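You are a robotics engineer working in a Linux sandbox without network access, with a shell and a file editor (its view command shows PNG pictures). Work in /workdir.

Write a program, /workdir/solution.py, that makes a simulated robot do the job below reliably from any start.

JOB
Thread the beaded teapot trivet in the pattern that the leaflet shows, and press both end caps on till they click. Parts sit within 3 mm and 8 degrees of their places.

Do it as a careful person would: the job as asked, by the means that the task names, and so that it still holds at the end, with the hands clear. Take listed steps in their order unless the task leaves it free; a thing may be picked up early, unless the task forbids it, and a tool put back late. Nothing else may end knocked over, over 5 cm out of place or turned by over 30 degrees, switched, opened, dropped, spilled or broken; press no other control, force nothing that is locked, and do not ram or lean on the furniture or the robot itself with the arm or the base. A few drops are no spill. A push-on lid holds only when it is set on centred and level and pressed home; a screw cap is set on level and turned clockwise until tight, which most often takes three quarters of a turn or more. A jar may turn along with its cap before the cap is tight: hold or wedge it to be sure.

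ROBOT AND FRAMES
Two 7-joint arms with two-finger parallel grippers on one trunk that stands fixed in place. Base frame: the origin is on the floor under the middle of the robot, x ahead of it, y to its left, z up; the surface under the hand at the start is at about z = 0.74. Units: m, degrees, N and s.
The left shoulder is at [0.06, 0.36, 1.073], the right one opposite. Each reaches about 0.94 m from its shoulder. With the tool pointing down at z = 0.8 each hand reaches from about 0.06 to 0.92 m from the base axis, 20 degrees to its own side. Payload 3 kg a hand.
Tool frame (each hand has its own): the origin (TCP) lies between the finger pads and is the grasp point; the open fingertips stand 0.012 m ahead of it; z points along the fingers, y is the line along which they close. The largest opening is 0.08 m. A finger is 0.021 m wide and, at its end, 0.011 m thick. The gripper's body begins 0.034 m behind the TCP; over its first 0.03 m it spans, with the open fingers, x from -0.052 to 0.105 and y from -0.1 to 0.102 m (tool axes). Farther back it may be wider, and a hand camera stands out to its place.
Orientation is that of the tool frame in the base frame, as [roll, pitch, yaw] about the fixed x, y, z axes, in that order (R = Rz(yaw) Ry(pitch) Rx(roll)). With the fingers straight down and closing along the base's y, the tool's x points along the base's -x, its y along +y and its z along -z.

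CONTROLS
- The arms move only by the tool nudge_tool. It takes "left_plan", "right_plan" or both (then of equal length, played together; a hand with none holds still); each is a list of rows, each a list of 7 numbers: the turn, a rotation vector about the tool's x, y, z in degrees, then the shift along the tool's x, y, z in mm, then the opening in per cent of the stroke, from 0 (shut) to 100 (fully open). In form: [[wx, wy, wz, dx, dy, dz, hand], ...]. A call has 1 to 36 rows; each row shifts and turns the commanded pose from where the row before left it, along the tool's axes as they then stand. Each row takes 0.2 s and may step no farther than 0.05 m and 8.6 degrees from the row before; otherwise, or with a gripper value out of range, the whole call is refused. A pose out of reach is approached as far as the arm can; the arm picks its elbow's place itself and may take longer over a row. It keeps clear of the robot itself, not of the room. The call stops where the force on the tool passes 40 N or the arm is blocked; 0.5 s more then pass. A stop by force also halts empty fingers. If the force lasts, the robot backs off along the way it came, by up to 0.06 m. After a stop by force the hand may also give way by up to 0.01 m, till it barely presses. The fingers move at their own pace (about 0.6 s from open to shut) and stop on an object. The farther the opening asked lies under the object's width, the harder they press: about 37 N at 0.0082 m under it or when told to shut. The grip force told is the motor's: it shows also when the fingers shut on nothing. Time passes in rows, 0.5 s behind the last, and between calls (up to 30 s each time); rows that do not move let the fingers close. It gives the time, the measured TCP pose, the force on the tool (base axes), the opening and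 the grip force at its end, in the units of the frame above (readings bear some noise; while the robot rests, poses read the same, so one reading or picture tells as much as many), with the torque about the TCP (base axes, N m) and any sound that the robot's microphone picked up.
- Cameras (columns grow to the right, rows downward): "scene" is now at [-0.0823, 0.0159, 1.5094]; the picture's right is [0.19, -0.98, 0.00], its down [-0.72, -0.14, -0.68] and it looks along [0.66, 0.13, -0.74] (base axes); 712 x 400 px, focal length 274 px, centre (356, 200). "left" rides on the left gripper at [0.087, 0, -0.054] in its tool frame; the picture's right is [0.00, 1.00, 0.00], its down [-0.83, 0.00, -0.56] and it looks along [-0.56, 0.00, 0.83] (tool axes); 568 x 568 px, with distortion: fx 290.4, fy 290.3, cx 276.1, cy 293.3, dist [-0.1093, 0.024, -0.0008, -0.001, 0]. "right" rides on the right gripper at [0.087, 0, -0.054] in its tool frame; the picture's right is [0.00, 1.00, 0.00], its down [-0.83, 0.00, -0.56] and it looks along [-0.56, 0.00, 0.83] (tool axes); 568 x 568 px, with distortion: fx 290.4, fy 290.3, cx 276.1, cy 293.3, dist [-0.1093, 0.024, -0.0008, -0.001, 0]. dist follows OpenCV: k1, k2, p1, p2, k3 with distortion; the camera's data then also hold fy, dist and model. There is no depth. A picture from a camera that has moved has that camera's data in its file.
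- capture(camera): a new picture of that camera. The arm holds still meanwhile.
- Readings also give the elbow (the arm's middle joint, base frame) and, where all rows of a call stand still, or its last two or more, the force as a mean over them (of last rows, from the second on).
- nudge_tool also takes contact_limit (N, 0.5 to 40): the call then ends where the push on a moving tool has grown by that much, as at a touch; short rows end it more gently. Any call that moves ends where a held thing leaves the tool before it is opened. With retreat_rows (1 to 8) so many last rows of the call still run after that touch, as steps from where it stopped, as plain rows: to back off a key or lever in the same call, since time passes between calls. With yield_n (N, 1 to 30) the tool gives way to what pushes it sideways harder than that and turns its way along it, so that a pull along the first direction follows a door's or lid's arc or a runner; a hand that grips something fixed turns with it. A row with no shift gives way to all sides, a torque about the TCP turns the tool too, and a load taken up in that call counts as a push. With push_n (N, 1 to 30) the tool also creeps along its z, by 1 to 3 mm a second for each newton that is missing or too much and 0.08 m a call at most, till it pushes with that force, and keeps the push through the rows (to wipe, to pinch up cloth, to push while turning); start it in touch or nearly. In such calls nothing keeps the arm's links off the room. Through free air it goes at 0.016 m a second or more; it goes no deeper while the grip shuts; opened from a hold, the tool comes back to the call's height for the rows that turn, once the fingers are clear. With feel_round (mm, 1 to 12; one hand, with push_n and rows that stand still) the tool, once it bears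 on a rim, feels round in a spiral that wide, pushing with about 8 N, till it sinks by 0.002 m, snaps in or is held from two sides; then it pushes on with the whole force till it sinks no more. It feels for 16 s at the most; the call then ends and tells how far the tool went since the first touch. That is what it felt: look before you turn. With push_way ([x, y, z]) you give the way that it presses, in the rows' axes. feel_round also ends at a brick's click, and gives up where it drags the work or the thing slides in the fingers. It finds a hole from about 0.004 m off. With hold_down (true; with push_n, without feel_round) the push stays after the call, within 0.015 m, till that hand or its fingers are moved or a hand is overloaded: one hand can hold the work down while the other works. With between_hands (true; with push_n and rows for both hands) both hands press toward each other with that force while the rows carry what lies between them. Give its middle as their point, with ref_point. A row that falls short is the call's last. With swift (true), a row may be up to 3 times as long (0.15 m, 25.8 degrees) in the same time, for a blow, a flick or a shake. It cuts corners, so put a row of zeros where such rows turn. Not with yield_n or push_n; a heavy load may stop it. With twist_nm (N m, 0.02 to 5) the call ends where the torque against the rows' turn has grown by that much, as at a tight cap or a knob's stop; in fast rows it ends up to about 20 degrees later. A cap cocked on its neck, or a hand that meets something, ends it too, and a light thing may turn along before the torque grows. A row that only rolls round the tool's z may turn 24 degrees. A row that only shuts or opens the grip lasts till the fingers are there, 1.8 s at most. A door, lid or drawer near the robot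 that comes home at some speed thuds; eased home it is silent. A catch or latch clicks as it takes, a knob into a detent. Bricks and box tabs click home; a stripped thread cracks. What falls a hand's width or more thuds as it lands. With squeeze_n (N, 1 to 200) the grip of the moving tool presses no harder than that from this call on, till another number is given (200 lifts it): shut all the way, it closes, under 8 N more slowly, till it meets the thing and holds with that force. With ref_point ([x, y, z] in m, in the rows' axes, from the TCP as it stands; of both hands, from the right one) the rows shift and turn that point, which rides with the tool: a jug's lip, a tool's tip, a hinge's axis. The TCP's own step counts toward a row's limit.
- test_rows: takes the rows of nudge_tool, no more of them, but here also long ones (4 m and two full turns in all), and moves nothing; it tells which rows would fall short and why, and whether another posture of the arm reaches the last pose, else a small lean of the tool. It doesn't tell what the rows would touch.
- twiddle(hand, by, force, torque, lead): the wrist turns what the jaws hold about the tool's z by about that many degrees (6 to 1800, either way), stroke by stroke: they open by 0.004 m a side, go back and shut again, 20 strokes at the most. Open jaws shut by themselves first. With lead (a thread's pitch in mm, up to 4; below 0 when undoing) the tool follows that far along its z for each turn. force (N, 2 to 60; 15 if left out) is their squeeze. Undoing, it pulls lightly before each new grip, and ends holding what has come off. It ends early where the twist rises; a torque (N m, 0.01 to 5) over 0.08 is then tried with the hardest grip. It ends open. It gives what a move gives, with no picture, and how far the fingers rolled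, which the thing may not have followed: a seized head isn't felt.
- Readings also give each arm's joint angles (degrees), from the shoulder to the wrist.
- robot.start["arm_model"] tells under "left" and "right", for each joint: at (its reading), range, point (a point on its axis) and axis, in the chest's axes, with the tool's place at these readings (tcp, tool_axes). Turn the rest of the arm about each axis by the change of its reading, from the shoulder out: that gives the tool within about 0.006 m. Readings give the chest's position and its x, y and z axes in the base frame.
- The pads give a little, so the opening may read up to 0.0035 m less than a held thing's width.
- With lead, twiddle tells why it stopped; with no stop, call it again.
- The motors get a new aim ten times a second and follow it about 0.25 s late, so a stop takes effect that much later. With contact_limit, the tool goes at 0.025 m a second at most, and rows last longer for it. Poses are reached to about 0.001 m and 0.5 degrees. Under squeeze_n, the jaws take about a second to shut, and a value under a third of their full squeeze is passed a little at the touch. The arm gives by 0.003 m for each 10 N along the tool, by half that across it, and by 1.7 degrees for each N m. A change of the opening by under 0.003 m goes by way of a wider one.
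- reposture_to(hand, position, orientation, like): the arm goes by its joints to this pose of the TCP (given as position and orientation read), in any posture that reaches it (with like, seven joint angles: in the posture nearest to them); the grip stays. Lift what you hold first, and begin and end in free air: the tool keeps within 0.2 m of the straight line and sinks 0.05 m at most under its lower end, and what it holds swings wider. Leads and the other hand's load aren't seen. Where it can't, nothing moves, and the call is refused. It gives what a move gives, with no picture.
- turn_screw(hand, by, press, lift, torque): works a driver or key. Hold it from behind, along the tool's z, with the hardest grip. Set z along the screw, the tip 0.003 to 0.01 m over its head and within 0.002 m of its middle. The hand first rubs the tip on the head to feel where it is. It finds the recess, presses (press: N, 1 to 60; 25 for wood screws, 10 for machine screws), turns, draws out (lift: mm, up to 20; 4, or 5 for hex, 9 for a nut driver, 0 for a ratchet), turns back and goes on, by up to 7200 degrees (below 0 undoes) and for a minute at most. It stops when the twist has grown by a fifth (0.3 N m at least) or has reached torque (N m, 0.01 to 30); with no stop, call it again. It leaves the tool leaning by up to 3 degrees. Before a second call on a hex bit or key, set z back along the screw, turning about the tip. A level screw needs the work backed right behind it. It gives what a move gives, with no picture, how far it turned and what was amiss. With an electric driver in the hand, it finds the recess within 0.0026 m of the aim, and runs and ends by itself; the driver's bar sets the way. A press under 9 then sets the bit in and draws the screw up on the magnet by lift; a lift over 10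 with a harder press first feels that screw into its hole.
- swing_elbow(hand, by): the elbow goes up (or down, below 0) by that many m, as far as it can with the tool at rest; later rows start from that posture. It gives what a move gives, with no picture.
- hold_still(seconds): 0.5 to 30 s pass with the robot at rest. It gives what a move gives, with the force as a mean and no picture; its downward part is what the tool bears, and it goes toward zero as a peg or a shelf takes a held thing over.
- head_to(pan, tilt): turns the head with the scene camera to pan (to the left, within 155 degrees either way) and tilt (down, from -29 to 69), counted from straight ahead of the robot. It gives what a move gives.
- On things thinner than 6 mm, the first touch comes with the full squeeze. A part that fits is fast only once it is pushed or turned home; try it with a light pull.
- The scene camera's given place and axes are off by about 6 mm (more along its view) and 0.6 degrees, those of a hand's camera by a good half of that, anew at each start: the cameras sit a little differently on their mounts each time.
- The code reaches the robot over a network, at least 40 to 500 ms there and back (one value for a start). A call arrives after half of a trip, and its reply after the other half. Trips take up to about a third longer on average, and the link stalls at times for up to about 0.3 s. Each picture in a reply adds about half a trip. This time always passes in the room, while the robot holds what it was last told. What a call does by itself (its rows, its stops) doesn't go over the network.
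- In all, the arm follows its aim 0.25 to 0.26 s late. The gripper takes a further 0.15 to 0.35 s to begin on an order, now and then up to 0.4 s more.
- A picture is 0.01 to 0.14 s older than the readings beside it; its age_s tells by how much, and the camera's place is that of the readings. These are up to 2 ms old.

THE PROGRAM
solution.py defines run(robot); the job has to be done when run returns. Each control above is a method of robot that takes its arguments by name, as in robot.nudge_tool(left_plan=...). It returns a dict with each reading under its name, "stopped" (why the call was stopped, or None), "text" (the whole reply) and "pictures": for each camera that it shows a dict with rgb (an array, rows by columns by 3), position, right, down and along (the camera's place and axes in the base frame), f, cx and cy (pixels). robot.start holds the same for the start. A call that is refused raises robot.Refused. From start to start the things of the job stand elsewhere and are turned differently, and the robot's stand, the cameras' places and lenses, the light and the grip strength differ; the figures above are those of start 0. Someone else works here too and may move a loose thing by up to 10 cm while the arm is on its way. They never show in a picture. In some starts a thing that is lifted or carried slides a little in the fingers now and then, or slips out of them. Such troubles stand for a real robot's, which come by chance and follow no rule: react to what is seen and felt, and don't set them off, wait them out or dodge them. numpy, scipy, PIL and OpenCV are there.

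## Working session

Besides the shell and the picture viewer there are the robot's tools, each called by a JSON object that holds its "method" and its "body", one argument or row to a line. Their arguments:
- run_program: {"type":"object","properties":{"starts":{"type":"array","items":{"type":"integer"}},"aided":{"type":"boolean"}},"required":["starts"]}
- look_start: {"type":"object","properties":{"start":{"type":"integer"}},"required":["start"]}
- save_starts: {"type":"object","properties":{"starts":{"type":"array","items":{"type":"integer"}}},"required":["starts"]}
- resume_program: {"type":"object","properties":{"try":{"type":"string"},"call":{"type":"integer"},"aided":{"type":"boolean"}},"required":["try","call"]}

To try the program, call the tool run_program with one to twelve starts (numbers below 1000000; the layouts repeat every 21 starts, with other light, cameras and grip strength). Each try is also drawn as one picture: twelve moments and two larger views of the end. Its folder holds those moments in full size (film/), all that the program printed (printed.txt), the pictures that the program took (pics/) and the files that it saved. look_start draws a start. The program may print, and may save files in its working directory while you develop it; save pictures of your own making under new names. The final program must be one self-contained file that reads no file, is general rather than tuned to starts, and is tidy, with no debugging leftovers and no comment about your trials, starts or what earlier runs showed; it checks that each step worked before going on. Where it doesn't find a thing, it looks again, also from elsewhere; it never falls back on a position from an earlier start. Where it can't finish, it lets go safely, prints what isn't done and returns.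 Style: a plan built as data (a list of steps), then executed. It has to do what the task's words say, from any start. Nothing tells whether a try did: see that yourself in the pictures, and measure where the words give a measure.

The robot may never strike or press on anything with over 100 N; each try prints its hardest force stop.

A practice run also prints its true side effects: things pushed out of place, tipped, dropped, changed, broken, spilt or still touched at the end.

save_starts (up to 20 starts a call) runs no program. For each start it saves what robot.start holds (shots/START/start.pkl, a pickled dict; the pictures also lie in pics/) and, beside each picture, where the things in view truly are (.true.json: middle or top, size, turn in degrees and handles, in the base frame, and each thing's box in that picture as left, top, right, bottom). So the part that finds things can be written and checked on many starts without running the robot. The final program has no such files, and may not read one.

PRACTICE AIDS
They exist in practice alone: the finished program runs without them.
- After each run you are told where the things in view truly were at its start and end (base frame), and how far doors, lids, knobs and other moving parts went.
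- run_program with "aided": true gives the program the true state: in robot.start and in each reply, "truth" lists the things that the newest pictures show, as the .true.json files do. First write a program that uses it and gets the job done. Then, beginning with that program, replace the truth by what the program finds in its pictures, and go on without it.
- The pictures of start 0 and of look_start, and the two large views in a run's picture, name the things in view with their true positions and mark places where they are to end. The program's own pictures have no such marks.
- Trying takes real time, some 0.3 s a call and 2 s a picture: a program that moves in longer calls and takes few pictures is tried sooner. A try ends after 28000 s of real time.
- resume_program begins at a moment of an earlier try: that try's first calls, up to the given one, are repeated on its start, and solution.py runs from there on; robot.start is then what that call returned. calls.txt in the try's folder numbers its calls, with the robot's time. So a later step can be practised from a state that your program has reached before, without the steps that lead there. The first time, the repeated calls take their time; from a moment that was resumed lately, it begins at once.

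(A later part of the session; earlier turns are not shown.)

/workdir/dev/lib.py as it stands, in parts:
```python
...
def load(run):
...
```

View /tmp/a.png

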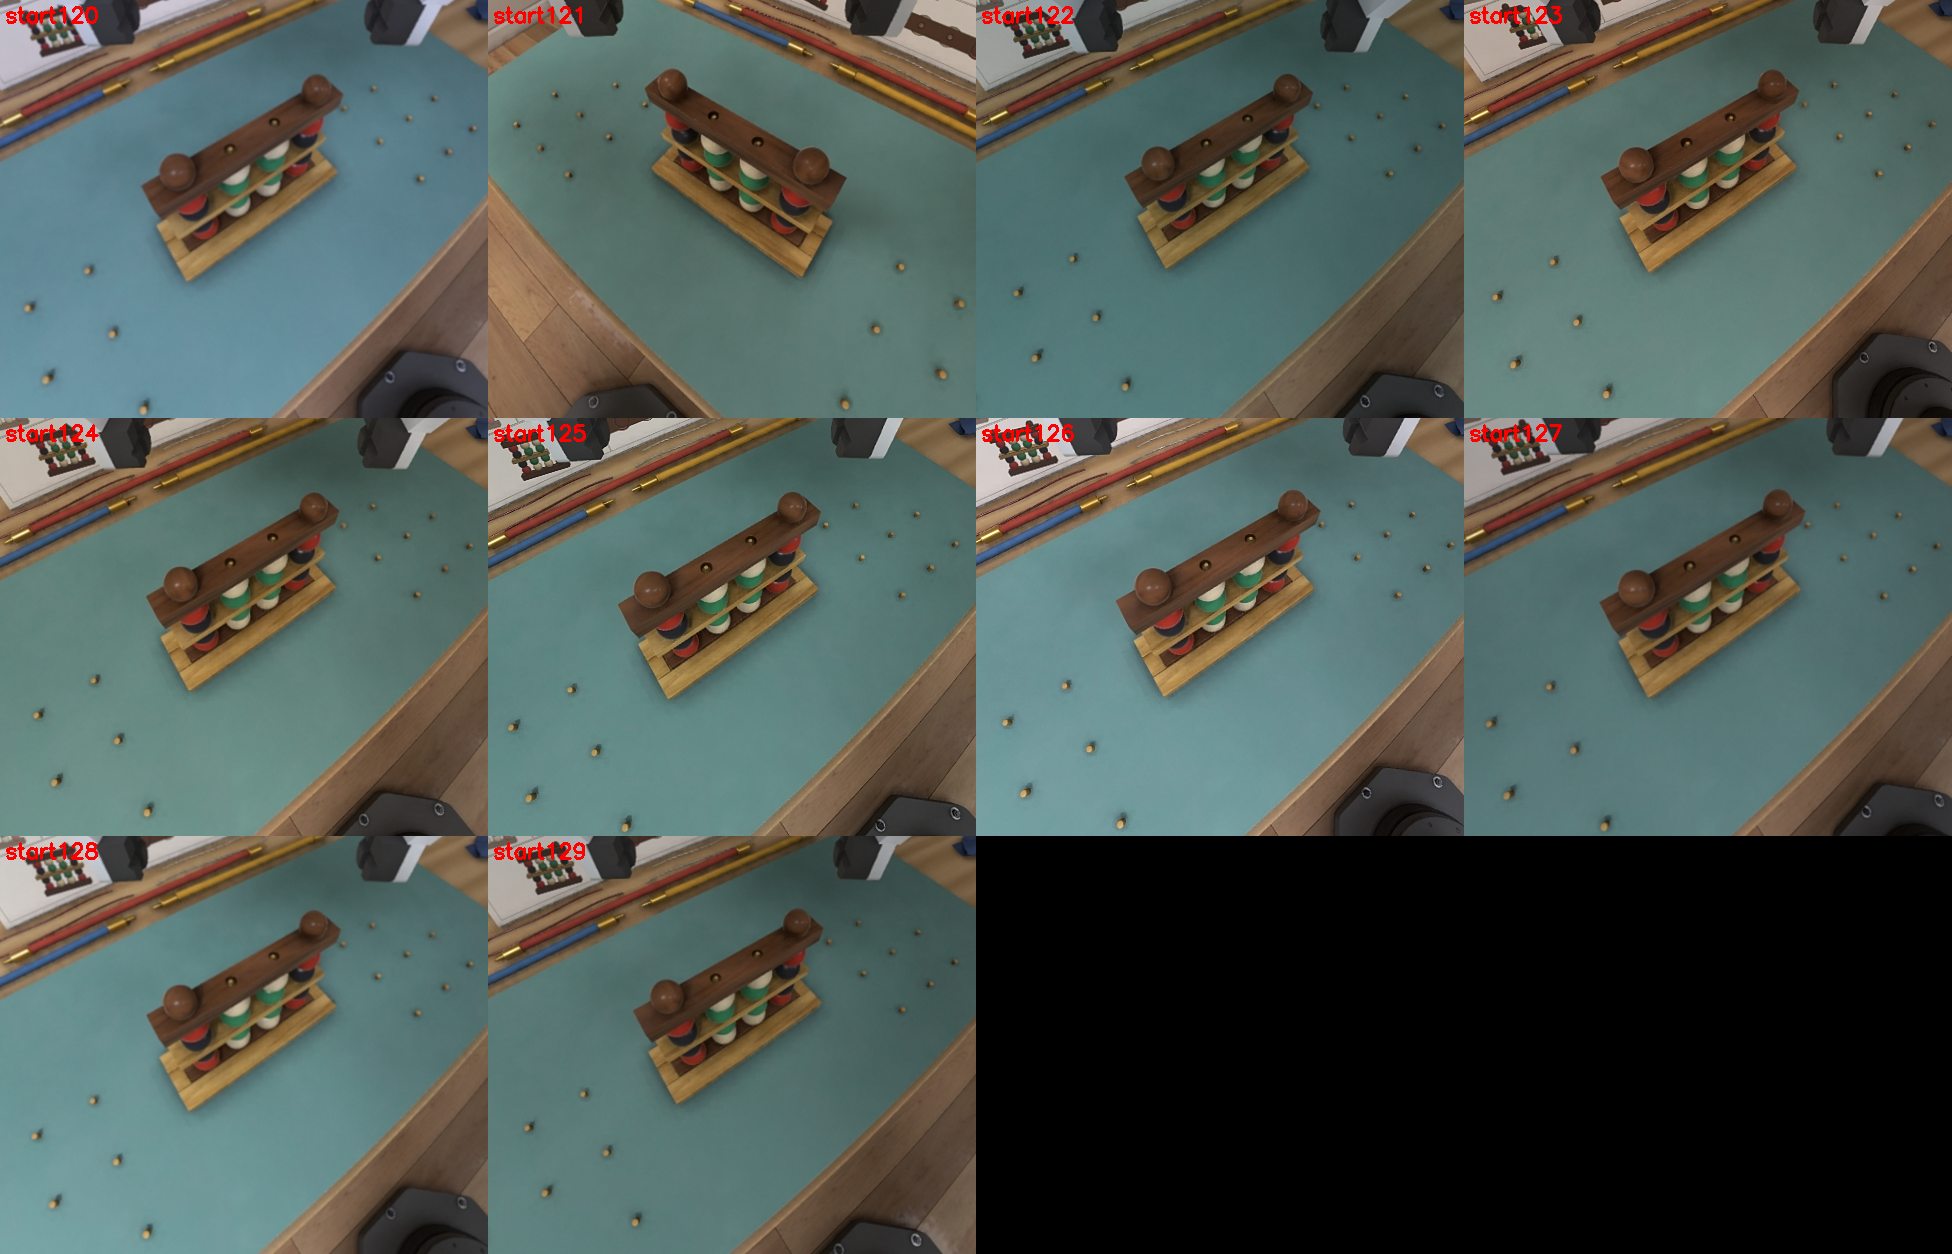

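View /workdir/runs/042_start125/film.png

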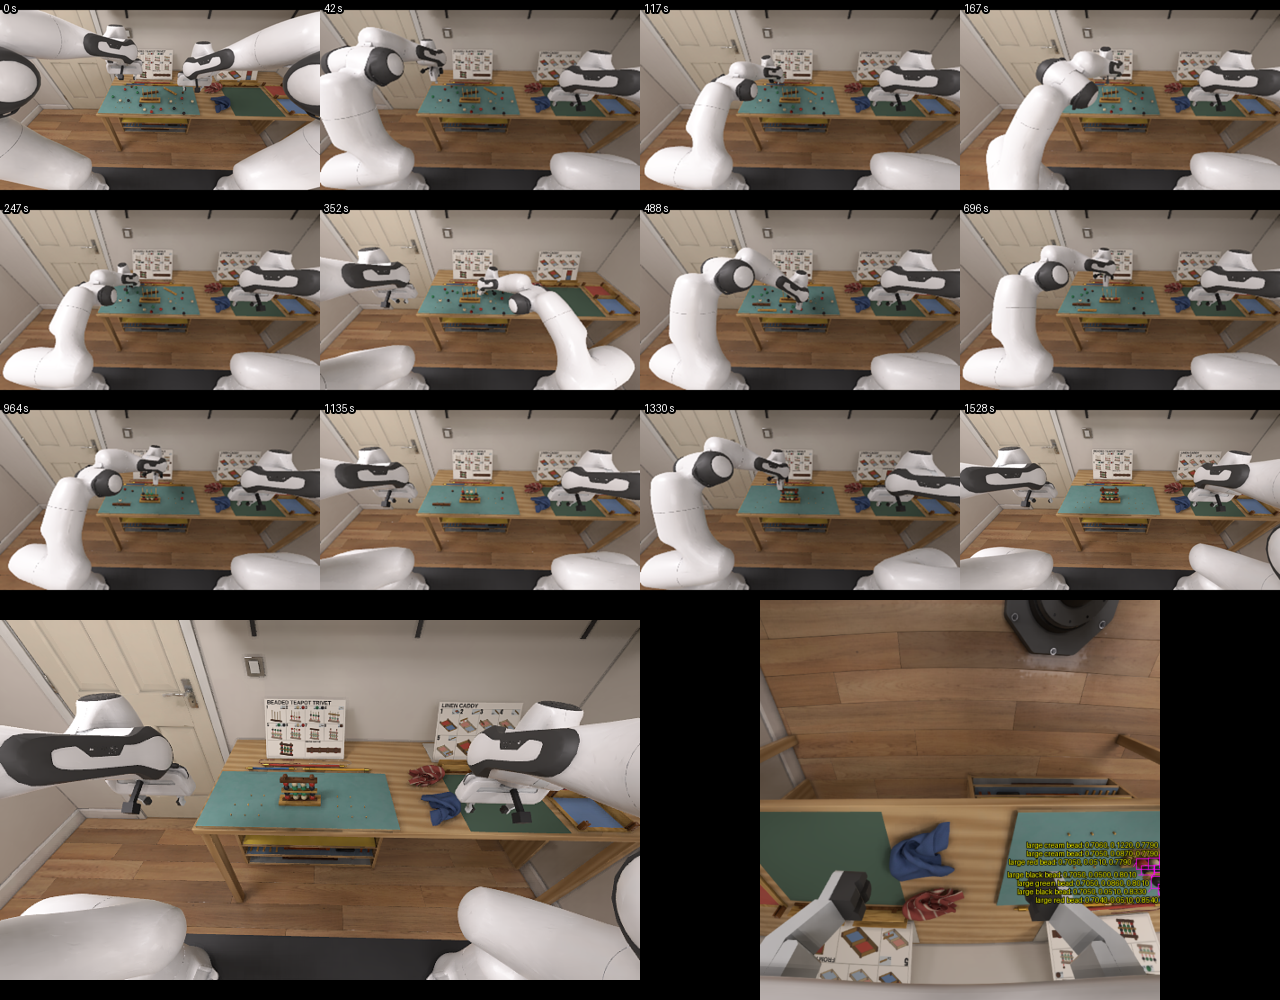

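```bash
cd /workdir && for d in runs/042_start*/; do cmp $d/solution.py solution.py && echo same; done; awk '{ $1="";$2="";$3=""; print }' runs/042_start*/calls.txt | sort | uniq -c | sort -rn | head -20; grep -n -i -E "click|snap" solution.py | head -40
```

```text
same
same
same
same
same
same
same
same
same
same
   4200    nudge_tool
   1166    capture
    120    swing_elbow
     35    reposture_to
756:        self.clicks = 0
813:        self.clicks += any(sound in str(self.reply.get("heard")) for sound in ("snap", "click"))
2232:        self.offered, arm.clicks = step, 0
2272:        """Presses a cap home with the shut fingers, and listens for its click."""
2288:        if not arm.clicks:
2289:            raise Trouble("the end cap did not click")
2319:            plan.append((f"press the {kind.name} on {where} till it clicks", job.press_cap, (step,)))
```

```bash
cd /workdir && sed -n 2130,2349p solution.py
```

```text
        """Moves the free end of the held bar from one point to another, and with it a part."""
        world, arm = self.world, self.arm
        sweep = choose_sweep(world.without(part), arm, self.held, start, end)
        if sweep is None:
            raise DeadEnd(f"not even a bar gets at the {part.kind.name}")
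        self.carry(shifted(sweep.pose, UP * 0.04))
        self.look()
        pose = arm.aim(sweep.pose)
        if arm.move(pose, 0.004, contact_limit=2):
            arm.move(shifted(pose, end - start), 0.005, contact_limit=5)
        part.centre = part.centre + [0, arm.side * max(abs(arm.pose[1] - pose[1]) - 0.017, 0), 0]
        world.forget(part)
        arm.go(shifted(arm.pose, [0, -0.005 * arm.side, 0.04]), 0.01)

    def relocate(self, part, avoid=(), depth=0):
        """Takes one step toward having a part upright where it is easy to take; a neighbour may have to go first."""
        world = self.world
        if not (part.kind.is_bar or part.inspected or on_board(world.board, part.centre) and part.is_upright):
            self.inspect(part)
        elif grip := choose_grip(world, self.arms, part, world.obstacles(part), True):
            if self.pick(part, grip):
                self.set_down(avoid)
        else:
            for skill, *arguments in self.remedies(part, depth):
                with suppress(DeadEnd):
                    skill(*arguments)
                    return
            raise DeadEnd(f"no hand gets at the {part.kind.name}")

    def remedies(self, part, depth):
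        """What may help where no hand can take a part, the simplest first."""
        world = self.world
        round_it = plane_grid(part.centre - 0.12, part.centre + 0.121, BOARD_Z, 0.04).reshape(-1, 3)
        if depth < 2 and (other := in_the_way(world, self.arms, part)):
            yield self.relocate, other, round_it, depth + 1
        if depth == 0 and 0 < part.centre[0] - world.board[0] - BOARD_HALF[0] < 0.028:
            yield self.rake, part
        if part.kind.is_bar and (way := choose_push(world, self.arms, part)):
            yield self.push, part, *way
        for other in sorted(world.without(part).parts, key=part.distance_to):
            if depth < 2 and other.distance_to(part) < 0.06:
                yield self.relocate, other, round_it, depth + 1

    def is_awkward(self, part):
        """Whether the finished trivet would be in the way of taking a part, or it takes a leaning hand."""
        world = self.world
        if world.distance_to_rods(part) < 0.085:
            return direct_grip(world, self.arms, part, world.obstacles(part, finished=True)) is None
        obstacles = world.obstacles(None, finished=True, loose=False)
        return not part.is_upright or choose_grip(world, self.arms, part, obstacles, False) is None

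    def make_room(self):
        """Moves the awkward parts to good places while the rods are still bare."""
        left = []
        for _ in range(40):
            self.take_stock()
            part = next((part for part in self.world.all_loose() if part not in left and self.is_awkward(part)), None)
            if part is None:
                return
            try:
                self.relocate(part)
            except DeadEnd:
                left.append(part)

    def fetch(self, kind):
        """Ends with an upright part of this kind in a hand that reaches the rods."""
        world = self.world
        for _ in range(16):
            self.take_stock(kind)
            parts = world.loose(kind)
            grips = [(grip, part) for part in parts
                     if (grip := direct_grip(world, self.arms, part, world.obstacles(part)))]
            if grips:
                grip, part = min(grips, key=lambda pair: pair[0].cost + 3 * world.distance_to_rods(pair[1]))
                if self.pick(part, grip):
                    return
            else:
                grips = [choose_grip(world, self.arms, part, world.obstacles(part), True) for part in parts]
                self.relocate(parts[np.argmin([grip.cost if grip else IMPOSSIBLE for grip in grips])])
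        raise Trouble(f"no {kind.name} would stand upright within reach")

    # ------------------------------------------------------------ building the trivet

    def bring_over_rods(self, step):
        """Fetches the part of a step, looks at it behind the rods, and holds it just above their tips."""
        kind = PATTERN[step][0]
        self.fetch(kind)
        world, arm, held = self.world, self.arm, self.held
        height = tip_of(step) + 0.008 + kind.height / 2 + held.centre[2]
        over = thread_pose(world, arm, step, held.centre, height + 0.002)
        behind = (shifted(over, (distance, 0, 0)) for distance in (0.054, 0.044, 0.034, 0.024))
        self.carry(next((pose for pose in behind if arm.reaches(pose, spare=0.004)), over))
        for _ in range(2 if kind.is_bar else 1):
            self.look_at_held()
            arm.line_up(thread_pose(world, arm, step, held.centre, height))

    def thread(self, step):
        """Lowers a part on to the rods and lets it slide home."""
        kind, rod = PATTERN[step]
        self.bring_over_rods(step)
        arm, held = self.arm, self.held
        height = max(0.874 if rod in (0, 3) else 0.868, seat_of(step) + held.centre[2] + 0.0015)
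        self.offered, arm.clicks = step, 0
        lowered = thread_pose(self.world, arm, step, held.centre, height)
        arm.move(arm.aim(lowered), 0.003, contact_limit=6 if kind.is_bar else 4)
        entered = tip_of(step) - (arm.true_place()[2] - held.centre[2] - kind.height / 2)
        if entered < 0.006 and self.holds():
            raise Trouble(f"the {kind.name} did not go on")
        self.release(kind.width + 0.010)
        arm.rise(0.015)

    def ease_down(self, step, heights):
        """Presses the higher end of a bar on the rods down with a fingertip."""
        bar = self.world.seated(step)
        offsets = np.array([0.036, 0.066, 0.072]) * (1 if heights[0] > heights[1] else -1)
        tips = bar.centre + offsets[:, None] * bar.axes[:, 0] + UP * bar.kind.height / 2
        touch = choose_touch(self.world, self.arms, tips, np.array([0.5, 0.0, 0.5]), UP * (heights.max() + 0.01))
        if touch is None:
            raise DeadEnd(f"the {bar.kind.name} has stuck where no finger gets at it")
        arm = self.use(touch.arm)
        arm.opening = touch.opening
        arm.travel(at_height(touch.pose, TRAVEL_Z), touch.leans)
        arm.centre_elbow()
        self.look()
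        arm.move(arm.aim(touch.pose), 0.004, contact_limit=5)
        arm.rise(0.012)
        self.use_threading_arm()

    def fit(self, step):
        """One step of the leaflet, with a look to see that the part is in its place."""
        if self.offered == step:
            with suppress(Trouble):
                self.find_rods(0.004)
        if self.offered != step or not self.confirm_seated(step):
            self.offered = None
            self.thread(step)
            if not self.confirm_seated(step):
                raise Trouble(f"the {PATTERN[step][0].name} is not in its place")
        self.offered = None
        self.world.done = step + 1

    def press_cap(self, step):
        """Presses a cap home with the shut fingers, and listens for its click."""
        if self.world.done == step:
            self.fit(step)
        arm = self.use_threading_arm()
        over = thread_pose(self.world, arm, step, np.zeros(3), seat_of(step) + CAP_PROFILE[-1, 1] + FINGERTIP)
        arm.opening = 0.0
        arm.travel(at_height(over, TRAVEL_Z))
        self.look()
        arm.line_up(at_height(over, TRAVEL_Z - 0.004))
        arm.move(arm.aim(shifted(over, -UP * 0.004)), 0.003, contact_limit=2)
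        if arm.true_place()[2] > over[2] + 0.005:
            raise Trouble("the end cap sits too high")
        arm.press(22)
        if not self.confirm_seated(step):
            self.world.done = self.offered = step
            raise Trouble("the end cap is not in its place")
        if not arm.clicks:
            raise Trouble("the end cap did not click")

    def recover(self):
        """Frees the hand after trouble: a part that it still holds is set down on the board."""
        arm = self.arm
        if self.held is not None and not self.holds():
            self.world.last_place[self.held.kind] = np.array([*arm.pose[:2], BOARD_Z + 0.01])
            self.held = None
        if self.held is not None:
            self.set_down()
        arm.rise(0.012)

    def retire(self):
        """Takes both hands clear of the work; what could not be set down on a good spot is lowered where it is."""
        if self.holds():
            self.arm.move(at_height(self.arm.pose, TABLE_Z + FINGERTIP), 0.004, contact_limit=3)
            self.release(self.arm.gap + 0.012)
        for arm in sorted(self.arms, key=lambda arm: arm is not self.arm):
            arm.park()


def make_plan(job):
    """The job as a list of steps: what each achieves, and the skill and arguments that do it."""
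    plan = [("find the work board", job.find_board, ()),
            ("find the rods and the parts", job.survey, ()),
            ("make room round the rods", job.make_room, ())]
    for step, (kind, rod) in enumerate(PATTERN):
        where = "all rods" if rod is None else f"rod {rod + 1}"
        plan.append((f"put the {kind.name} on {where} (part {step + 1} of {len(PATTERN)})", job.fit, (step,)))
        if kind is CAP:
            plan.append((f"press the {kind.name} on {where} till it clicks", job.press_cap, (step,)))
    return plan


def carry_out(job, skill, arguments):
    """Tries a step till it works; returns the last trouble if it never does."""
    trouble = None
    for _ in range(ATTEMPTS):
        try:
            if trouble is not None:
                job.recover()
            skill(*arguments)
            return None
        except (Trouble, job.robot.Refused, ValueError) as problem:  # a fit with no solution raises ValueError
            trouble = problem
            if isinstance(problem, DeadEnd):
                break
    return trouble


def run(robot):
    job = Job(robot)
    for name, skill, arguments in make_plan(job):
        trouble = carry_out(job, skill, arguments)
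        if trouble is not None:
            print(f"Not done: could not {name}, nor any later step: {trouble}.")
            carry_out(job, job.recover, ())
            break
    else:
        print("The trivet is threaded and both end caps are on.")
    carry_out(job, job.retire, ())
```

```bash
cd /workdir && for d in runs/042_start*/; do echo "$d $(ls $d/pics/*.png | wc -l) pics; scene: $(ls $d/pics/*scene.png | wc -l); $(tail -1 $d/calls.txt)"; done; ls runs/042_start129/pics | head -20; cat runs/042_start129/pics/$(ls runs/042_start129/pics | grep json | sed -n 10p); ls dev
```

```text
runs/042_start120/ 98 pics; scene: 1; 427 1088.2 s nudge_tool
runs/042_start121/ 139 pics; scene: 1; 642 2004.8 s nudge_tool
runs/042_start122/ 124 pics; scene: 1; 593 1526.4 s nudge_tool
runs/042_start123/ 102 pics; scene: 1; 441 1181.8 s nudge_tool
runs/042_start124/ 108 pics; scene: 1; 489 1369.4 s nudge_tool
runs/042_start125/ 123 pics; scene: 1; 573 1527.8 s nudge_tool
runs/042_start126/ 122 pics; scene: 1; 551 1408.6 s nudge_tool
runs/042_start127/ 114 pics; scene: 1; 528 1355.2 s nudge_tool
runs/042_start128/ 121 pics; scene: 1; 570 1630.1 s nudge_tool
runs/042_start129/ 145 pics; scene: 1; 707 1853.6 s nudge_tool
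000_left.json
000_left.png
000_right.json
000_right.png
000_scene.json
000_scene.png
003_right.json
003_right.png
006_right.json
006_right.png
008_right.json
008_right.png
011_right.json
011_right.png
013_right.json
013_right.png
016_right.json
016_right.png
020_left.json
020_left.png
{"position": [0.6486, 0.2432, 1.0454], "right": [-0.0033, 1.0, 0.0016], "down": [0.9247, 0.0024, 0.3809], "along": [0.3808, 0.0028, -0.9247], "f": 290.4, "cx": 276.1, "cy": 293.3, "fy": 290.3, "dist": [-0.1093, 0.024, -0.0008, -0.001, 0], "model": "radial", "age_s": 0.028}ba.py
base0.py
build.sh
capfit.py
collect.py
ed.py
ends.py
final.py
fk.py
frames.pkl
geo.py
geo2.py
geo3.py
hard.py
layouts.py
leaf.py
lib.py
logger.py
mounts.pkl
plan_test.py
probes.npy
sheet.py
show.py
src_v10
src_v6
src_v7
src_v8
src_v9
vis0.py
worlds.pkl
x
```

```bash
cd /workdir && cat dev/sheet.py; sed -n 1880,2130p solution.py
```

```text
import sys,glob,cv2,numpy as np,os
# sheet.py run i0 i1 [cols] [scale] [crop x0,y0,x1,y1]
run=glob.glob(f'/workdir/runs/{int(sys.argv[1]):03d}_*')[0]
fs=sorted(glob.glob(run+'/pics/*.png'),key=lambda f:(int(os.path.basename(f).split('_')[0]),f))[3:]
sel=sys.argv[2]
if ':' in sel:
    a,b=sel.split(':'); idx=list(range(len(fs)))[slice(int(a) if a else None,int(b) if b else None)]
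else: idx=[int(x) for x in sel.split(',')]
cols=int(sys.argv[3]) if len(sys.argv)>3 else 4
sc=float(sys.argv[4]) if len(sys.argv)>4 else 0.65
crop=[int(x) for x in sys.argv[5].split(',')] if len(sys.argv)>5 else None
ims=[]
for i in idx:
    im=cv2.imread(fs[i])
    if 'scene' not in fs[i]: im=im[::-1,::-1]
    else: im=cv2.resize(im,(568,568))
    if crop: im=im[crop[1]:crop[3],crop[0]:crop[2]]
    im=cv2.resize(im,None,fx=sc,fy=sc,interpolation=cv2.INTER_AREA if sc<1 else cv2.INTER_CUBIC)
    cv2.putText(im,f'{i} {os.path.basename(fs[i])[:-4]}',(3,14),0,0.5,(0,255,255),1); ims.append(im)
while len(ims)%cols: ims.append(np.zeros_like(ims[0]))
cv2.imwrite('/tmp/a.png',np.vstack([np.hstack(ims[i:i+cols]) for i in range(0,len(ims),cols)]))
print(len(fs))
            poses[:, :3] = point - rays * choices[:, 2:3] - axes @ CAMERA_PLACE
            hidden = crosses_box(point, point - rays * 0.25, world.trivet_box() + [[-0.01], [0.01]])
            usable = (arm.reaches(poses, 0.005) & arm.reaches(at_height(poses, TRAVEL_Z), 0.005)
                      & (poses[:, 2] > 0.80) & (rays[:, 2] < -0.55) & ~hidden)
            poses, rays, costs = poses[usable], rays[usable], 8 * choices[usable, 2] - rays[usable, 2]
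            chosen = []
            while len(chosen) < count and len(poses) and costs.min() < 5:
                best = costs.argmin()
                if room_for_arm(arm, poses[best][None], hand_boxes(STROKE), obstacles)[0] > 0.012:
                    chosen.append(poses[best])
                    costs = costs + 3 * np.maximum(1 - angle_between(rays, rays[best]) / 70, 0)
                costs[best] = np.inf
            if chosen:
                return arm, sorted(chosen, key=lambda pose: pose[3])
        raise Trouble("a part lies where no camera gets near it")

    def look_round(self, point):
        arm, poses = self.close_views(point, 3)
        self.use(arm)
        views = [self.look_from(pose) for pose in poses]
        self.world.notice(views)
        return views

    def inspect(self, part):
        """Looks at a bead or cap from several sides, to be sure that it is one, of its place and of how it lies."""
        try:
            views = self.look_round(part.centre)
        finally:
            part.inspected = True
        if part in self.world.parts and part.trust < 0.5:
            self.world.parts.remove(part)
        elif part in self.world.parts:
            part.judge_axis(views)

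    def search(self, kind):
        """Looks for missing parts of a kind: where one was last known, at doubtful ones, then all over the board."""
        world = self.world
        if kind in world.last_place:
            with suppress(Trouble):
                self.look_round(world.last_place.pop(kind))
        arms = sorted(self.arms, key=lambda arm: arm.parked)
        for sweep in [None, *product((SEARCH, SURVEY), arms)]:
            if sweep is not None:
                world.notice(self.sweep(sweep[1], sweep[0]))
            for part in sorted(world.parts, key=lambda p: -p.trust):
                if part.kind is kind and part.trust <= 0.9 and not part.inspected and kind in world.missing():
                    self.inspect(part)
            if kind not in world.missing():
                self.not_found.discard(kind)
                return
        self.not_found.add(kind)

    def take_stock(self, needed=None):
        """Searches for whatever is missing; again for a kind that was not found before, once it is needed."""
        for kind in self.world.missing():
            if kind not in self.not_found or kind is needed and not self.world.loose(kind):
                self.search(kind)
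        if needed is not None and not self.world.loose(needed):
            raise DeadEnd(f"no {needed.name} is to be found")

    def look_at_held(self):
        """Measures how the part sits in the fingers, and objects if it has moved too far to be threaded."""
        held = self.held
        view = self.look()
        view.blockers = []
        centre, axes = view.from_tool(held.centre), view.tool_axes @ held.axes
        if held.kind.is_bar:
            holes = sight_holes(view, held.kind, centre, axes, 0.003)
            if holes:
                leeway = np.array([0.002, 0.0005, 0.001, 2.0, 1.0])
                centre, axes, holes = fit_bar(held.kind, centre, axes, holes, leeway)
            steady = len(holes) >= 2 and angle_between(axes[:, 2], UP) < 2.5
        else:
            sighting = fit_outline(view, held.kind, centre)
            distance = (centre - view.place) @ sighting.ray
            if held.kind is CAP:
                axis, score = cap_axis(centre, [view])
                level = score < 12
            else:
                axis, score = bead_axis(held.kind, view.place + sighting.ray * distance, [view])
                level = score < 0.25 or angle_between(axis, UP) < 20
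            steady = (level and sighting.support > 0.6 and sighting.miss(centre) < 0.002
                      and abs(sighting.distance / distance - 0.96) < 0.08
                      and blob_score(view, held.kind, sighting.point) > 0.1)
            centre = view.place + sighting.ray * distance
        if not steady:
            raise Trouble(f"the {held.kind.name} has moved in the fingers")
        held.centre = view.to_tool(centre)

    def is_seated(self, step, view):
        """Whether a picture shows the bead or cap of this step in its place."""
        part = self.world.seated(step)
        sighting = fit_outline(view, part.kind, part.centre)
        return (sighting.support > 0.6 and sighting.miss(part.centre) < 0.003
                and blob_score(view, part.kind, part.centre) > 0.2)

    def seat_views(self, step):
        for yaw in (-35, 10, -60):
            yield self.rod_view(yaw, seat_of(step), 35)

    def bar_heights(self, step):
        """How far the ends of this step's bar are above their seat, or None if it is not on the rods."""
        seen = []
        for view in self.seat_views(step):
            heights = bar_end_heights(view, PATTERN[step][0], self.world.frame, seat_of(step))
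            if None not in heights:
                if max(heights) < 0.004:
                    return np.array(heights)
                seen.append(heights)
        return np.median(seen, axis=0) if len(seen) > 1 else None

    def confirm_seated(self, step):
        """Whether the part of this step is in its place; a bar that has stuck aslant is pressed down first."""
        if not PATTERN[step][0].is_bar:
            return any(self.is_seated(step, view) for view in self.seat_views(step))
        for _ in range(4):
            heights = self.bar_heights(step)
            if heights is None or heights.max() < 0.004:
                return heights is not None
            self.ease_down(step, heights)
        return False

    # ------------------------------------------------------------ handling loose parts

    def pick(self, part, grip):
        """Takes a part after a look from close above it; false if that look calls for another plan."""
        world, arm = self.world, self.use(grip.arm)
        for _ in range(3):
            before = Part(part.kind, part.centre, part.axes)
            arm.opening = grip.opening
            arm.travel(grip.above, grip.leans)
            view = self.look()
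            world.notice([view])
            if part not in world.parts:
                return False
            if not part.kind.is_bar and not part.inspected:
                part.judge_axis([view])
                if part.kind is CAP or not part.is_upright or part.seen_in != view.name:
                    self.inspect(part)
                    return False
            grip = same_grip(world, grip, before, part)
            if grip is None:
                return False
            if np.all(np.abs(arm.pose - at_height(grip.pose, arm.pose[2])) < (0.012, 0.012, 1, 9, 1, 1)):
                break
        else:
            raise Trouble(f"the {part.kind.name} keeps moving")
        world.failed.append(grip)
        arm.opening = grip.opening
        goal = arm.aim(grip.pose)
        arm.go(at_height(goal, arm.pose[2]), 0.008)
        if not arm.move(goal, 0.005, contact_limit=4) and arm.true_place()[2] > grip.pose[2] + 0.002:
            raise Trouble(f"the fingers met something on the way to the {part.kind.name}")
        arm.set_opening(0, FIRM if part.kind.is_bar else GENTLE)
        widths = (part.kind.width, part.kind.height) if part.kind.is_bar and part.tilt > 30 else (part.kind.width,)
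        width = next((width for width in widths if -0.004 < arm.gap - width < 0.002), None)
        if width is None:
            arm.set_opening(grip.opening)
            world.forget(part)
            raise Trouble(f"the fingers did not close on the {part.kind.name}")
        axes = tool_axes(arm.pose)
        self.held = Part(part.kind, (part.centre - arm.true_place()) @ axes, axes.T @ part.axes)
        self.held.square_in_hand(width)
        world.failed.remove(grip)
        world.parts.remove(part)
        return True

    def carry(self, goal):
        arm = self.arm
        skimming = 0.80 if self.held.kind.is_bar else BOARD_Z + 0.025 + self.held.centre[2]
        for lowest in (skimming, 0.87, 0.94):
            arrived = arm.follow(low_path(self.world, arm, self.held, goal, lowest))
            if not self.holds():
                raise Trouble(f"the {self.held.kind.name} slipped out")
            if arrived:
                return
            if not arm.reply["stopped"]:
                arm.raise_elbow()
        raise Trouble(f"the {self.held.kind.name} could not be carried there")

    def release(self, opening):
        self.arm.set_opening(opening)
        self.held = None

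    def holds(self):
        return self.held is not None and self.arm.gap > 0.008 and "left the tool" not in str(self.arm.reply["stopped"])

    def set_down(self, avoid=()):
        """Sets the held part down on a free spot, as upright as the hand can lean, and looks at it there."""
        world, arm, held = self.world, self.arm, self.held
        taken = list(avoid)
        for last in (False, False, True):
            spot = choose_spot(world, self.arms, arm, held, taken)
            if spot is None:
                raise Trouble(f"there is no room for the {held.kind.name}")
            self.carry(shifted(spot.pose, UP * 0.02))
            goal = arm.aim(spot.pose)
            if arm.move(shifted(goal, UP * 0.009), 0.005, contact_limit=6 if held.kind.is_bar else 3) or last:
                break
            if not self.holds():
                raise Trouble(f"the {held.kind.name} slipped out")
            taken.append(spot.pose[:3])
        if not arm.reply["stopped"]:
            arm.move(shifted(goal, -UP * 0.006), 0.0015, contact_limit=5 if held.kind.is_bar else 2.5)
        self.release(spot.opening)
        part = carried(held, shifted(spot.pose, -UP * 0.003))
        part.settle()
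        world.parts.append(part)
        arm.go(spot.above, 0.012)
        world.notice([self.look()])

    def push(self, bar, start, shift, moved):
        """Slides or tips a bar with a fingertip."""
        world, arm = self.world, self.use(start.arm)
        world.failed.append(start)
        arm.opening = start.opening
        arm.travel(start.above, start.leans)
        place = bar.centre
        world.notice([self.look()])
        if bar not in world.parts or np.linalg.norm(bar.centre - place) > 0.004:
            return
        pose = arm.aim(shifted(start.pose, bar.centre - place))
        if not arm.move(pose, 0.004, contact_limit=2) and arm.true_place()[2] > start.pose[2] + 0.003:
            raise Trouble(f"the fingers did not get down beside the {bar.kind.name}")
        arm.move(shifted(pose, shift), 0.004, contact_limit=6)
        arm.go(shifted(arm.pose, UP * 0.03 - 0.003 * unit(shift)), 0.01)
        bar.centre, bar.axes = moved.centre, moved.axes
        self.look_round(bar.centre)
        if np.linalg.norm(bar.centre - place) > 0.01:
            world.failed.remove(start)

    def rake(self, part):
        """Takes one step toward sweeping a part along the gap behind the board, with a bar for a stick."""
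        world = self.world
        arm, start, end = choose_lane(world, self.arms, part)
        lane = line(start, end, 0.02)
        others = [other for other in world.without(part).parts if on_board(world.board, other.centre)]
        near = [other for other in others if other.distance_from(lane) < 0.075]
        bars = [other for other in others if other.kind.is_bar and other.is_upright]
        if (end - start)[1] * arm.side < 0.04 or not bars:
            raise DeadEnd(f"no hand gets at the {part.kind.name}")
        if near or not (stick := choose_stick(world, arm, bars)):
            self.relocate((near or bars)[0], np.vstack([lane, lane - (0.045, 0, 0)]), 1)
        elif self.pick(*stick):
            try:
                self.sweep_along(part, start, end)
            finally:
                self.set_down(lane)

    def sweep_along(self, part, start, end):
        """Moves the free end of the held bar from one point to another, and with it a part."""
```

```bash
cd /workdir && cat > /tmp/seq.py <<'E'
import sys,glob,os,json,numpy as np
run=sys.argv[1]
calls=[l.split() for l in open(run+'/calls.txt')]
caps=[(int(c[0]),float(c[1])) for c in calls if c[3]=='capture']
fs=sorted(glob.glob(run+'/pics/*.json'),key=lambda f:int(os.path.basename(f).split('_')[0]))[3:]
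prev=0
for f,(n,t) in zip(fs,caps):
    j=json.load(open(f))
    print(os.path.basename(f)[:-5],n,n-prev,t,np.round(j['position'],3),np.round(j['along'],2)); prev=n
E
python3 /tmp/seq.py runs/042_start120
```

```text
003_right 3 3 4.5 [ 0.65  -0.088  1.047] [ 0.38 -0.   -0.92]
006_right 5 2 8.4 [ 0.672 -0.176  1.021] [ 0.05  0.56 -0.83]
008_right 7 2 11.8 [ 0.779 -0.115  1.004] [-0.54  0.15 -0.83]
011_right 9 2 19.2 [ 0.642 -0.     1.012] [ 0.25 -0.42 -0.87]
013_right 11 2 22.6 [0.68  0.015 0.988] [ 0.69  0.12 -0.71]
016_right 13 2 25.1 [0.558 0.061 1.024] [ 0.29  0.17 -0.94]
020_left 16 3 35.1 [0.651 0.392 1.046] [ 0.38 -0.   -0.92]
023_left 18 2 38.9 [0.672 0.48  1.02 ] [ 0.06 -0.56 -0.83]
025_left 20 2 42.3 [0.78  0.418 1.003] [-0.54 -0.14 -0.83]
028_left 22 2 49.8 [0.642 0.304 1.01 ] [ 0.25  0.42 -0.87]
030_left 24 2 53.2 [0.708 0.274 0.987] [ 0.69 -0.12 -0.72]
033_left 26 2 55.6 [0.574 0.228 1.023] [ 0.29 -0.16 -0.94]
036_left 28 2 62.9 [0.609 0.209 1.015] [ 0.37 -0.43 -0.83]
038_left 30 2 66.7 [0.605 0.105 1.015] [ 0.4   0.4  -0.82]
041_left 32 2 72.8 [0.701 0.209 1.016] [-0.36 -0.43 -0.83]
048_right 37 5 115.3 [ 0.897 -0.021  0.924] [ 0.04 -0.   -1.  ]
060_right 46 9 142.2 [0.631 0.029 0.929] [ 0.03 -0.   -1.  ]
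067_right 52 6 162.2 [ 0.676 -0.048  0.868] [-0.07  0.67 -0.74]
078_right 61 9 183.9 [ 0.714 -0.067  0.872] [ 0.    0.67 -0.74]
084_left 66 5 199.0 [0.597 0.116 0.88 ] [ 0.   -0.56 -0.83]
091_left 71 5 220.8 [0.71  0.299 0.974] [ 0.01 -0.56 -0.83]
098_left 77 6 233.1 [0.567 0.22  0.988] [ 0.47 -0.32 -0.83]
101_left 80 3 237.9 [0.717 0.119 0.88 ] [ 0.01 -0.56 -0.83]
107_left 85 5 254.7 [0.709 0.262 0.957] [ 0.01 -0.56 -0.83]
114_left 91 6 266.5 [0.567 0.22  0.988] [ 0.46 -0.32 -0.83]
117_left 94 3 270.9 [0.484 0.06  0.878] [ 0.37 -0.43 -0.82]
124_left 99 5 292.1 [0.709 0.226 0.958] [ 0.01 -0.56 -0.83]
132_left 107 8 305.6 [0.567 0.22  0.988] [ 0.47 -0.32 -0.82]
136_left 110 3 310.4 [0.56  0.35  0.879] [ 0.11 -0.55 -0.83]
142_left 115 5 330.7 [0.711 0.19  0.975] [ 0.01 -0.56 -0.83]
148_left 121 6 343.0 [0.568 0.219 0.989] [ 0.47 -0.32 -0.82]
151_left 124 3 347.6 [0.542 0.175 0.909] [ 0.01 -0.56 -0.83]
158_left 129 5 370.9 [0.71  0.297 0.972] [ 0.01 -0.56 -0.83]
164_left 135 6 383.1 [0.567 0.219 0.988] [ 0.47 -0.32 -0.82]
167_left 138 3 386.8 [0.517 0.275 0.908] [ 0.44 -0.36 -0.82]
173_left 143 5 407.7 [0.71  0.262 0.958] [ 0.01 -0.56 -0.83]
181_left 150 7 420.4 [0.568 0.218 0.988] [ 0.47 -0.32 -0.82]
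184_left 153 3 425.2 [0.573 0.544 0.88 ] [ 0.01 -0.56 -0.83]
190_left 158 5 446.3 [0.712 0.226 0.957] [ 0.01 -0.56 -0.83]
196_left 164 6 458.0 [0.569 0.218 0.988] [ 0.47 -0.32 -0.82]
199_left 167 3 463.0 [0.634 0.45  0.88 ] [-0.09 -0.56 -0.83]
205_left 172 5 485.5 [0.712 0.19  0.972] [ 0.   -0.56 -0.83]
212_left 179 7 498.6 [0.568 0.219 0.989] [ 0.47 -0.32 -0.82]
217_right 183 4 507.5 [ 0.724 -0.134  0.882] [ 0.14  0.55 -0.82]
226_right 192 9 528.3 [ 0.728 -0.102  0.885] [-0.    0.56 -0.83]
232_left 197 5 540.4 [0.733 0.073 0.88 ] [ 0.01 -0.56 -0.83]
237_left 202 5 556.1 [0.711 0.243 0.972] [ 0.01 -0.56 -0.83]
240_left 204 2 558.5 [0.655 0.243 0.969] [ 0.01 -0.56 -0.83]
246_left 210 6 569.8 [0.568 0.219 0.988] [ 0.47 -0.32 -0.82]
249_left 213 3 574.6 [0.68  0.511 0.88 ] [ 0.01 -0.56 -0.83]
255_left 218 5 592.6 [0.711 0.298 0.972] [ 0.01 -0.56 -0.83]
261_left 224 6 604.7 [0.569 0.219 0.988] [ 0.47 -0.32 -0.83]
264_left 227 3 609.7 [ 0.57  -0.078  0.878] [ 0.01 -0.56 -0.83]
270_left 232 5 631.1 [0.71  0.263 0.957] [ 0.01 -0.56 -0.83]
276_left 238 6 642.7 [0.568 0.218 0.987] [ 0.47 -0.31 -0.82]
279_left 241 3 648.2 [0.675 0.552 0.88 ] [-0.28 -0.48 -0.83]
285_left 246 5 669.5 [0.711 0.226 0.958] [ 0.01 -0.56 -0.83]
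292_left 253 7 682.2 [0.568 0.218 0.988] [ 0.47 -0.32 -0.82]
295_left 256 3 686.9 [ 0.49  -0.048  0.878] [ 0.29 -0.48 -0.83]
301_left 261 5 706.7 [0.71 0.19 0.97] [ 0.01 -0.56 -0.83]
307_left 267 6 719.0 [0.568 0.218 0.987] [ 0.47 -0.32 -0.82]
310_left 270 3 723.1 [0.495 0.17  0.878] [ 0.57  0.01 -0.82]
316_left 275 5 745.9 [0.71  0.296 0.973] [ 0.01 -0.56 -0.83]
322_left 281 6 758.2 [0.568 0.217 1.01 ] [ 0.47 -0.32 -0.82]
325_left 284 3 763.0 [0.769 0.519 0.881] [ 0.01 -0.56 -0.83]
330_left 289 5 781.6 [0.71  0.261 0.956] [ 0.01 -0.56 -0.83]
337_left 295 6 793.3 [0.568 0.217 1.01 ] [ 0.47 -0.32 -0.83]
340_left 298 3 798.1 [0.678 0.566 0.881] [ 0.01 -0.57 -0.82]
345_left 303 5 820.0 [0.711 0.226 0.957] [ 0.01 -0.56 -0.83]
352_left 309 6 831.7 [0.568 0.216 1.01 ] [ 0.47 -0.32 -0.82]
355_left 312 3 836.5 [ 0.617 -0.059  0.88 ] [ 0.21 -0.52 -0.83]
360_left 317 5 856.2 [0.712 0.19  0.972] [ 0.01 -0.56 -0.83]
368_left 325 8 870.5 [0.569 0.216 1.011] [ 0.47 -0.32 -0.83]
372_left 328 3 875.4 [0.859 0.324 0.882] [-0.06 -0.56 -0.83]
377_left 333 5 891.3 [0.712 0.243 0.975] [ 0.01 -0.56 -0.83]
379_left 335 2 893.7 [0.654 0.243 0.972] [ 0.01 -0.56 -0.83]
385_left 341 6 904.5 [0.569 0.217 1.028] [ 0.47 -0.32 -0.82]
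388_left 344 3 909.3 [0.808 0.22  0.88 ] [ 0.01 -0.56 -0.83]
392_left 348 4 917.8 [0.894 0.104 0.881] [-0.53  0.19 -0.83]
399_left 354 6 929.2 [0.83  0.252 0.851] [-0.14 -0.89 -0.44]
403_left 358 4 938.1 [0.721 0.056 0.852] [ 0.58  0.5  -0.65]
407_left 362 4 948.0 [0.81  0.221 0.88 ] [ 0.01 -0.56 -0.83]
412_left 367 5 965.7 [0.711 0.298 0.973] [ 0.01 -0.56 -0.83]
419_left 373 6 976.0 [0.569 0.218 1.047] [ 0.47 -0.32 -0.83]
421_left 375 2 978.9 [0.656 0.296 0.99 ] [ 0.01 -0.56 -0.83]
427_left 381 6 989.2 [0.567 0.218 1.045] [ 0.46 -0.32 -0.83]
430_left 384 3 993.9 [0.515 0.518 0.88 ] [-0.   -0.56 -0.83]
434_left 388 4 1001.4 [0.628 0.472 0.85 ] [-0.85 -0.3  -0.43]
438_left 392 4 1009.0 [0.455 0.535 0.85 ] [ 0.45 -0.78 -0.44]
446_left 399 7 1022.3 [0.499 0.339 0.877] [ 0.13  0.75 -0.65]
452_left 405 6 1035.0 [0.515 0.518 0.88 ] [-0.   -0.56 -0.83]
457_left 410 5 1059.4 [0.711 0.189 0.972] [-0.   -0.56 -0.83]
464_left 417 7 1070.8 [0.568 0.219 1.045] [ 0.46 -0.32 -0.83]
467_left 420 3 1074.8 [0.656 0.189 0.988] [-0.   -0.56 -0.83]
474_left 426 6 1085.0 [0.568 0.219 1.045] [ 0.46 -0.33 -0.83]
```

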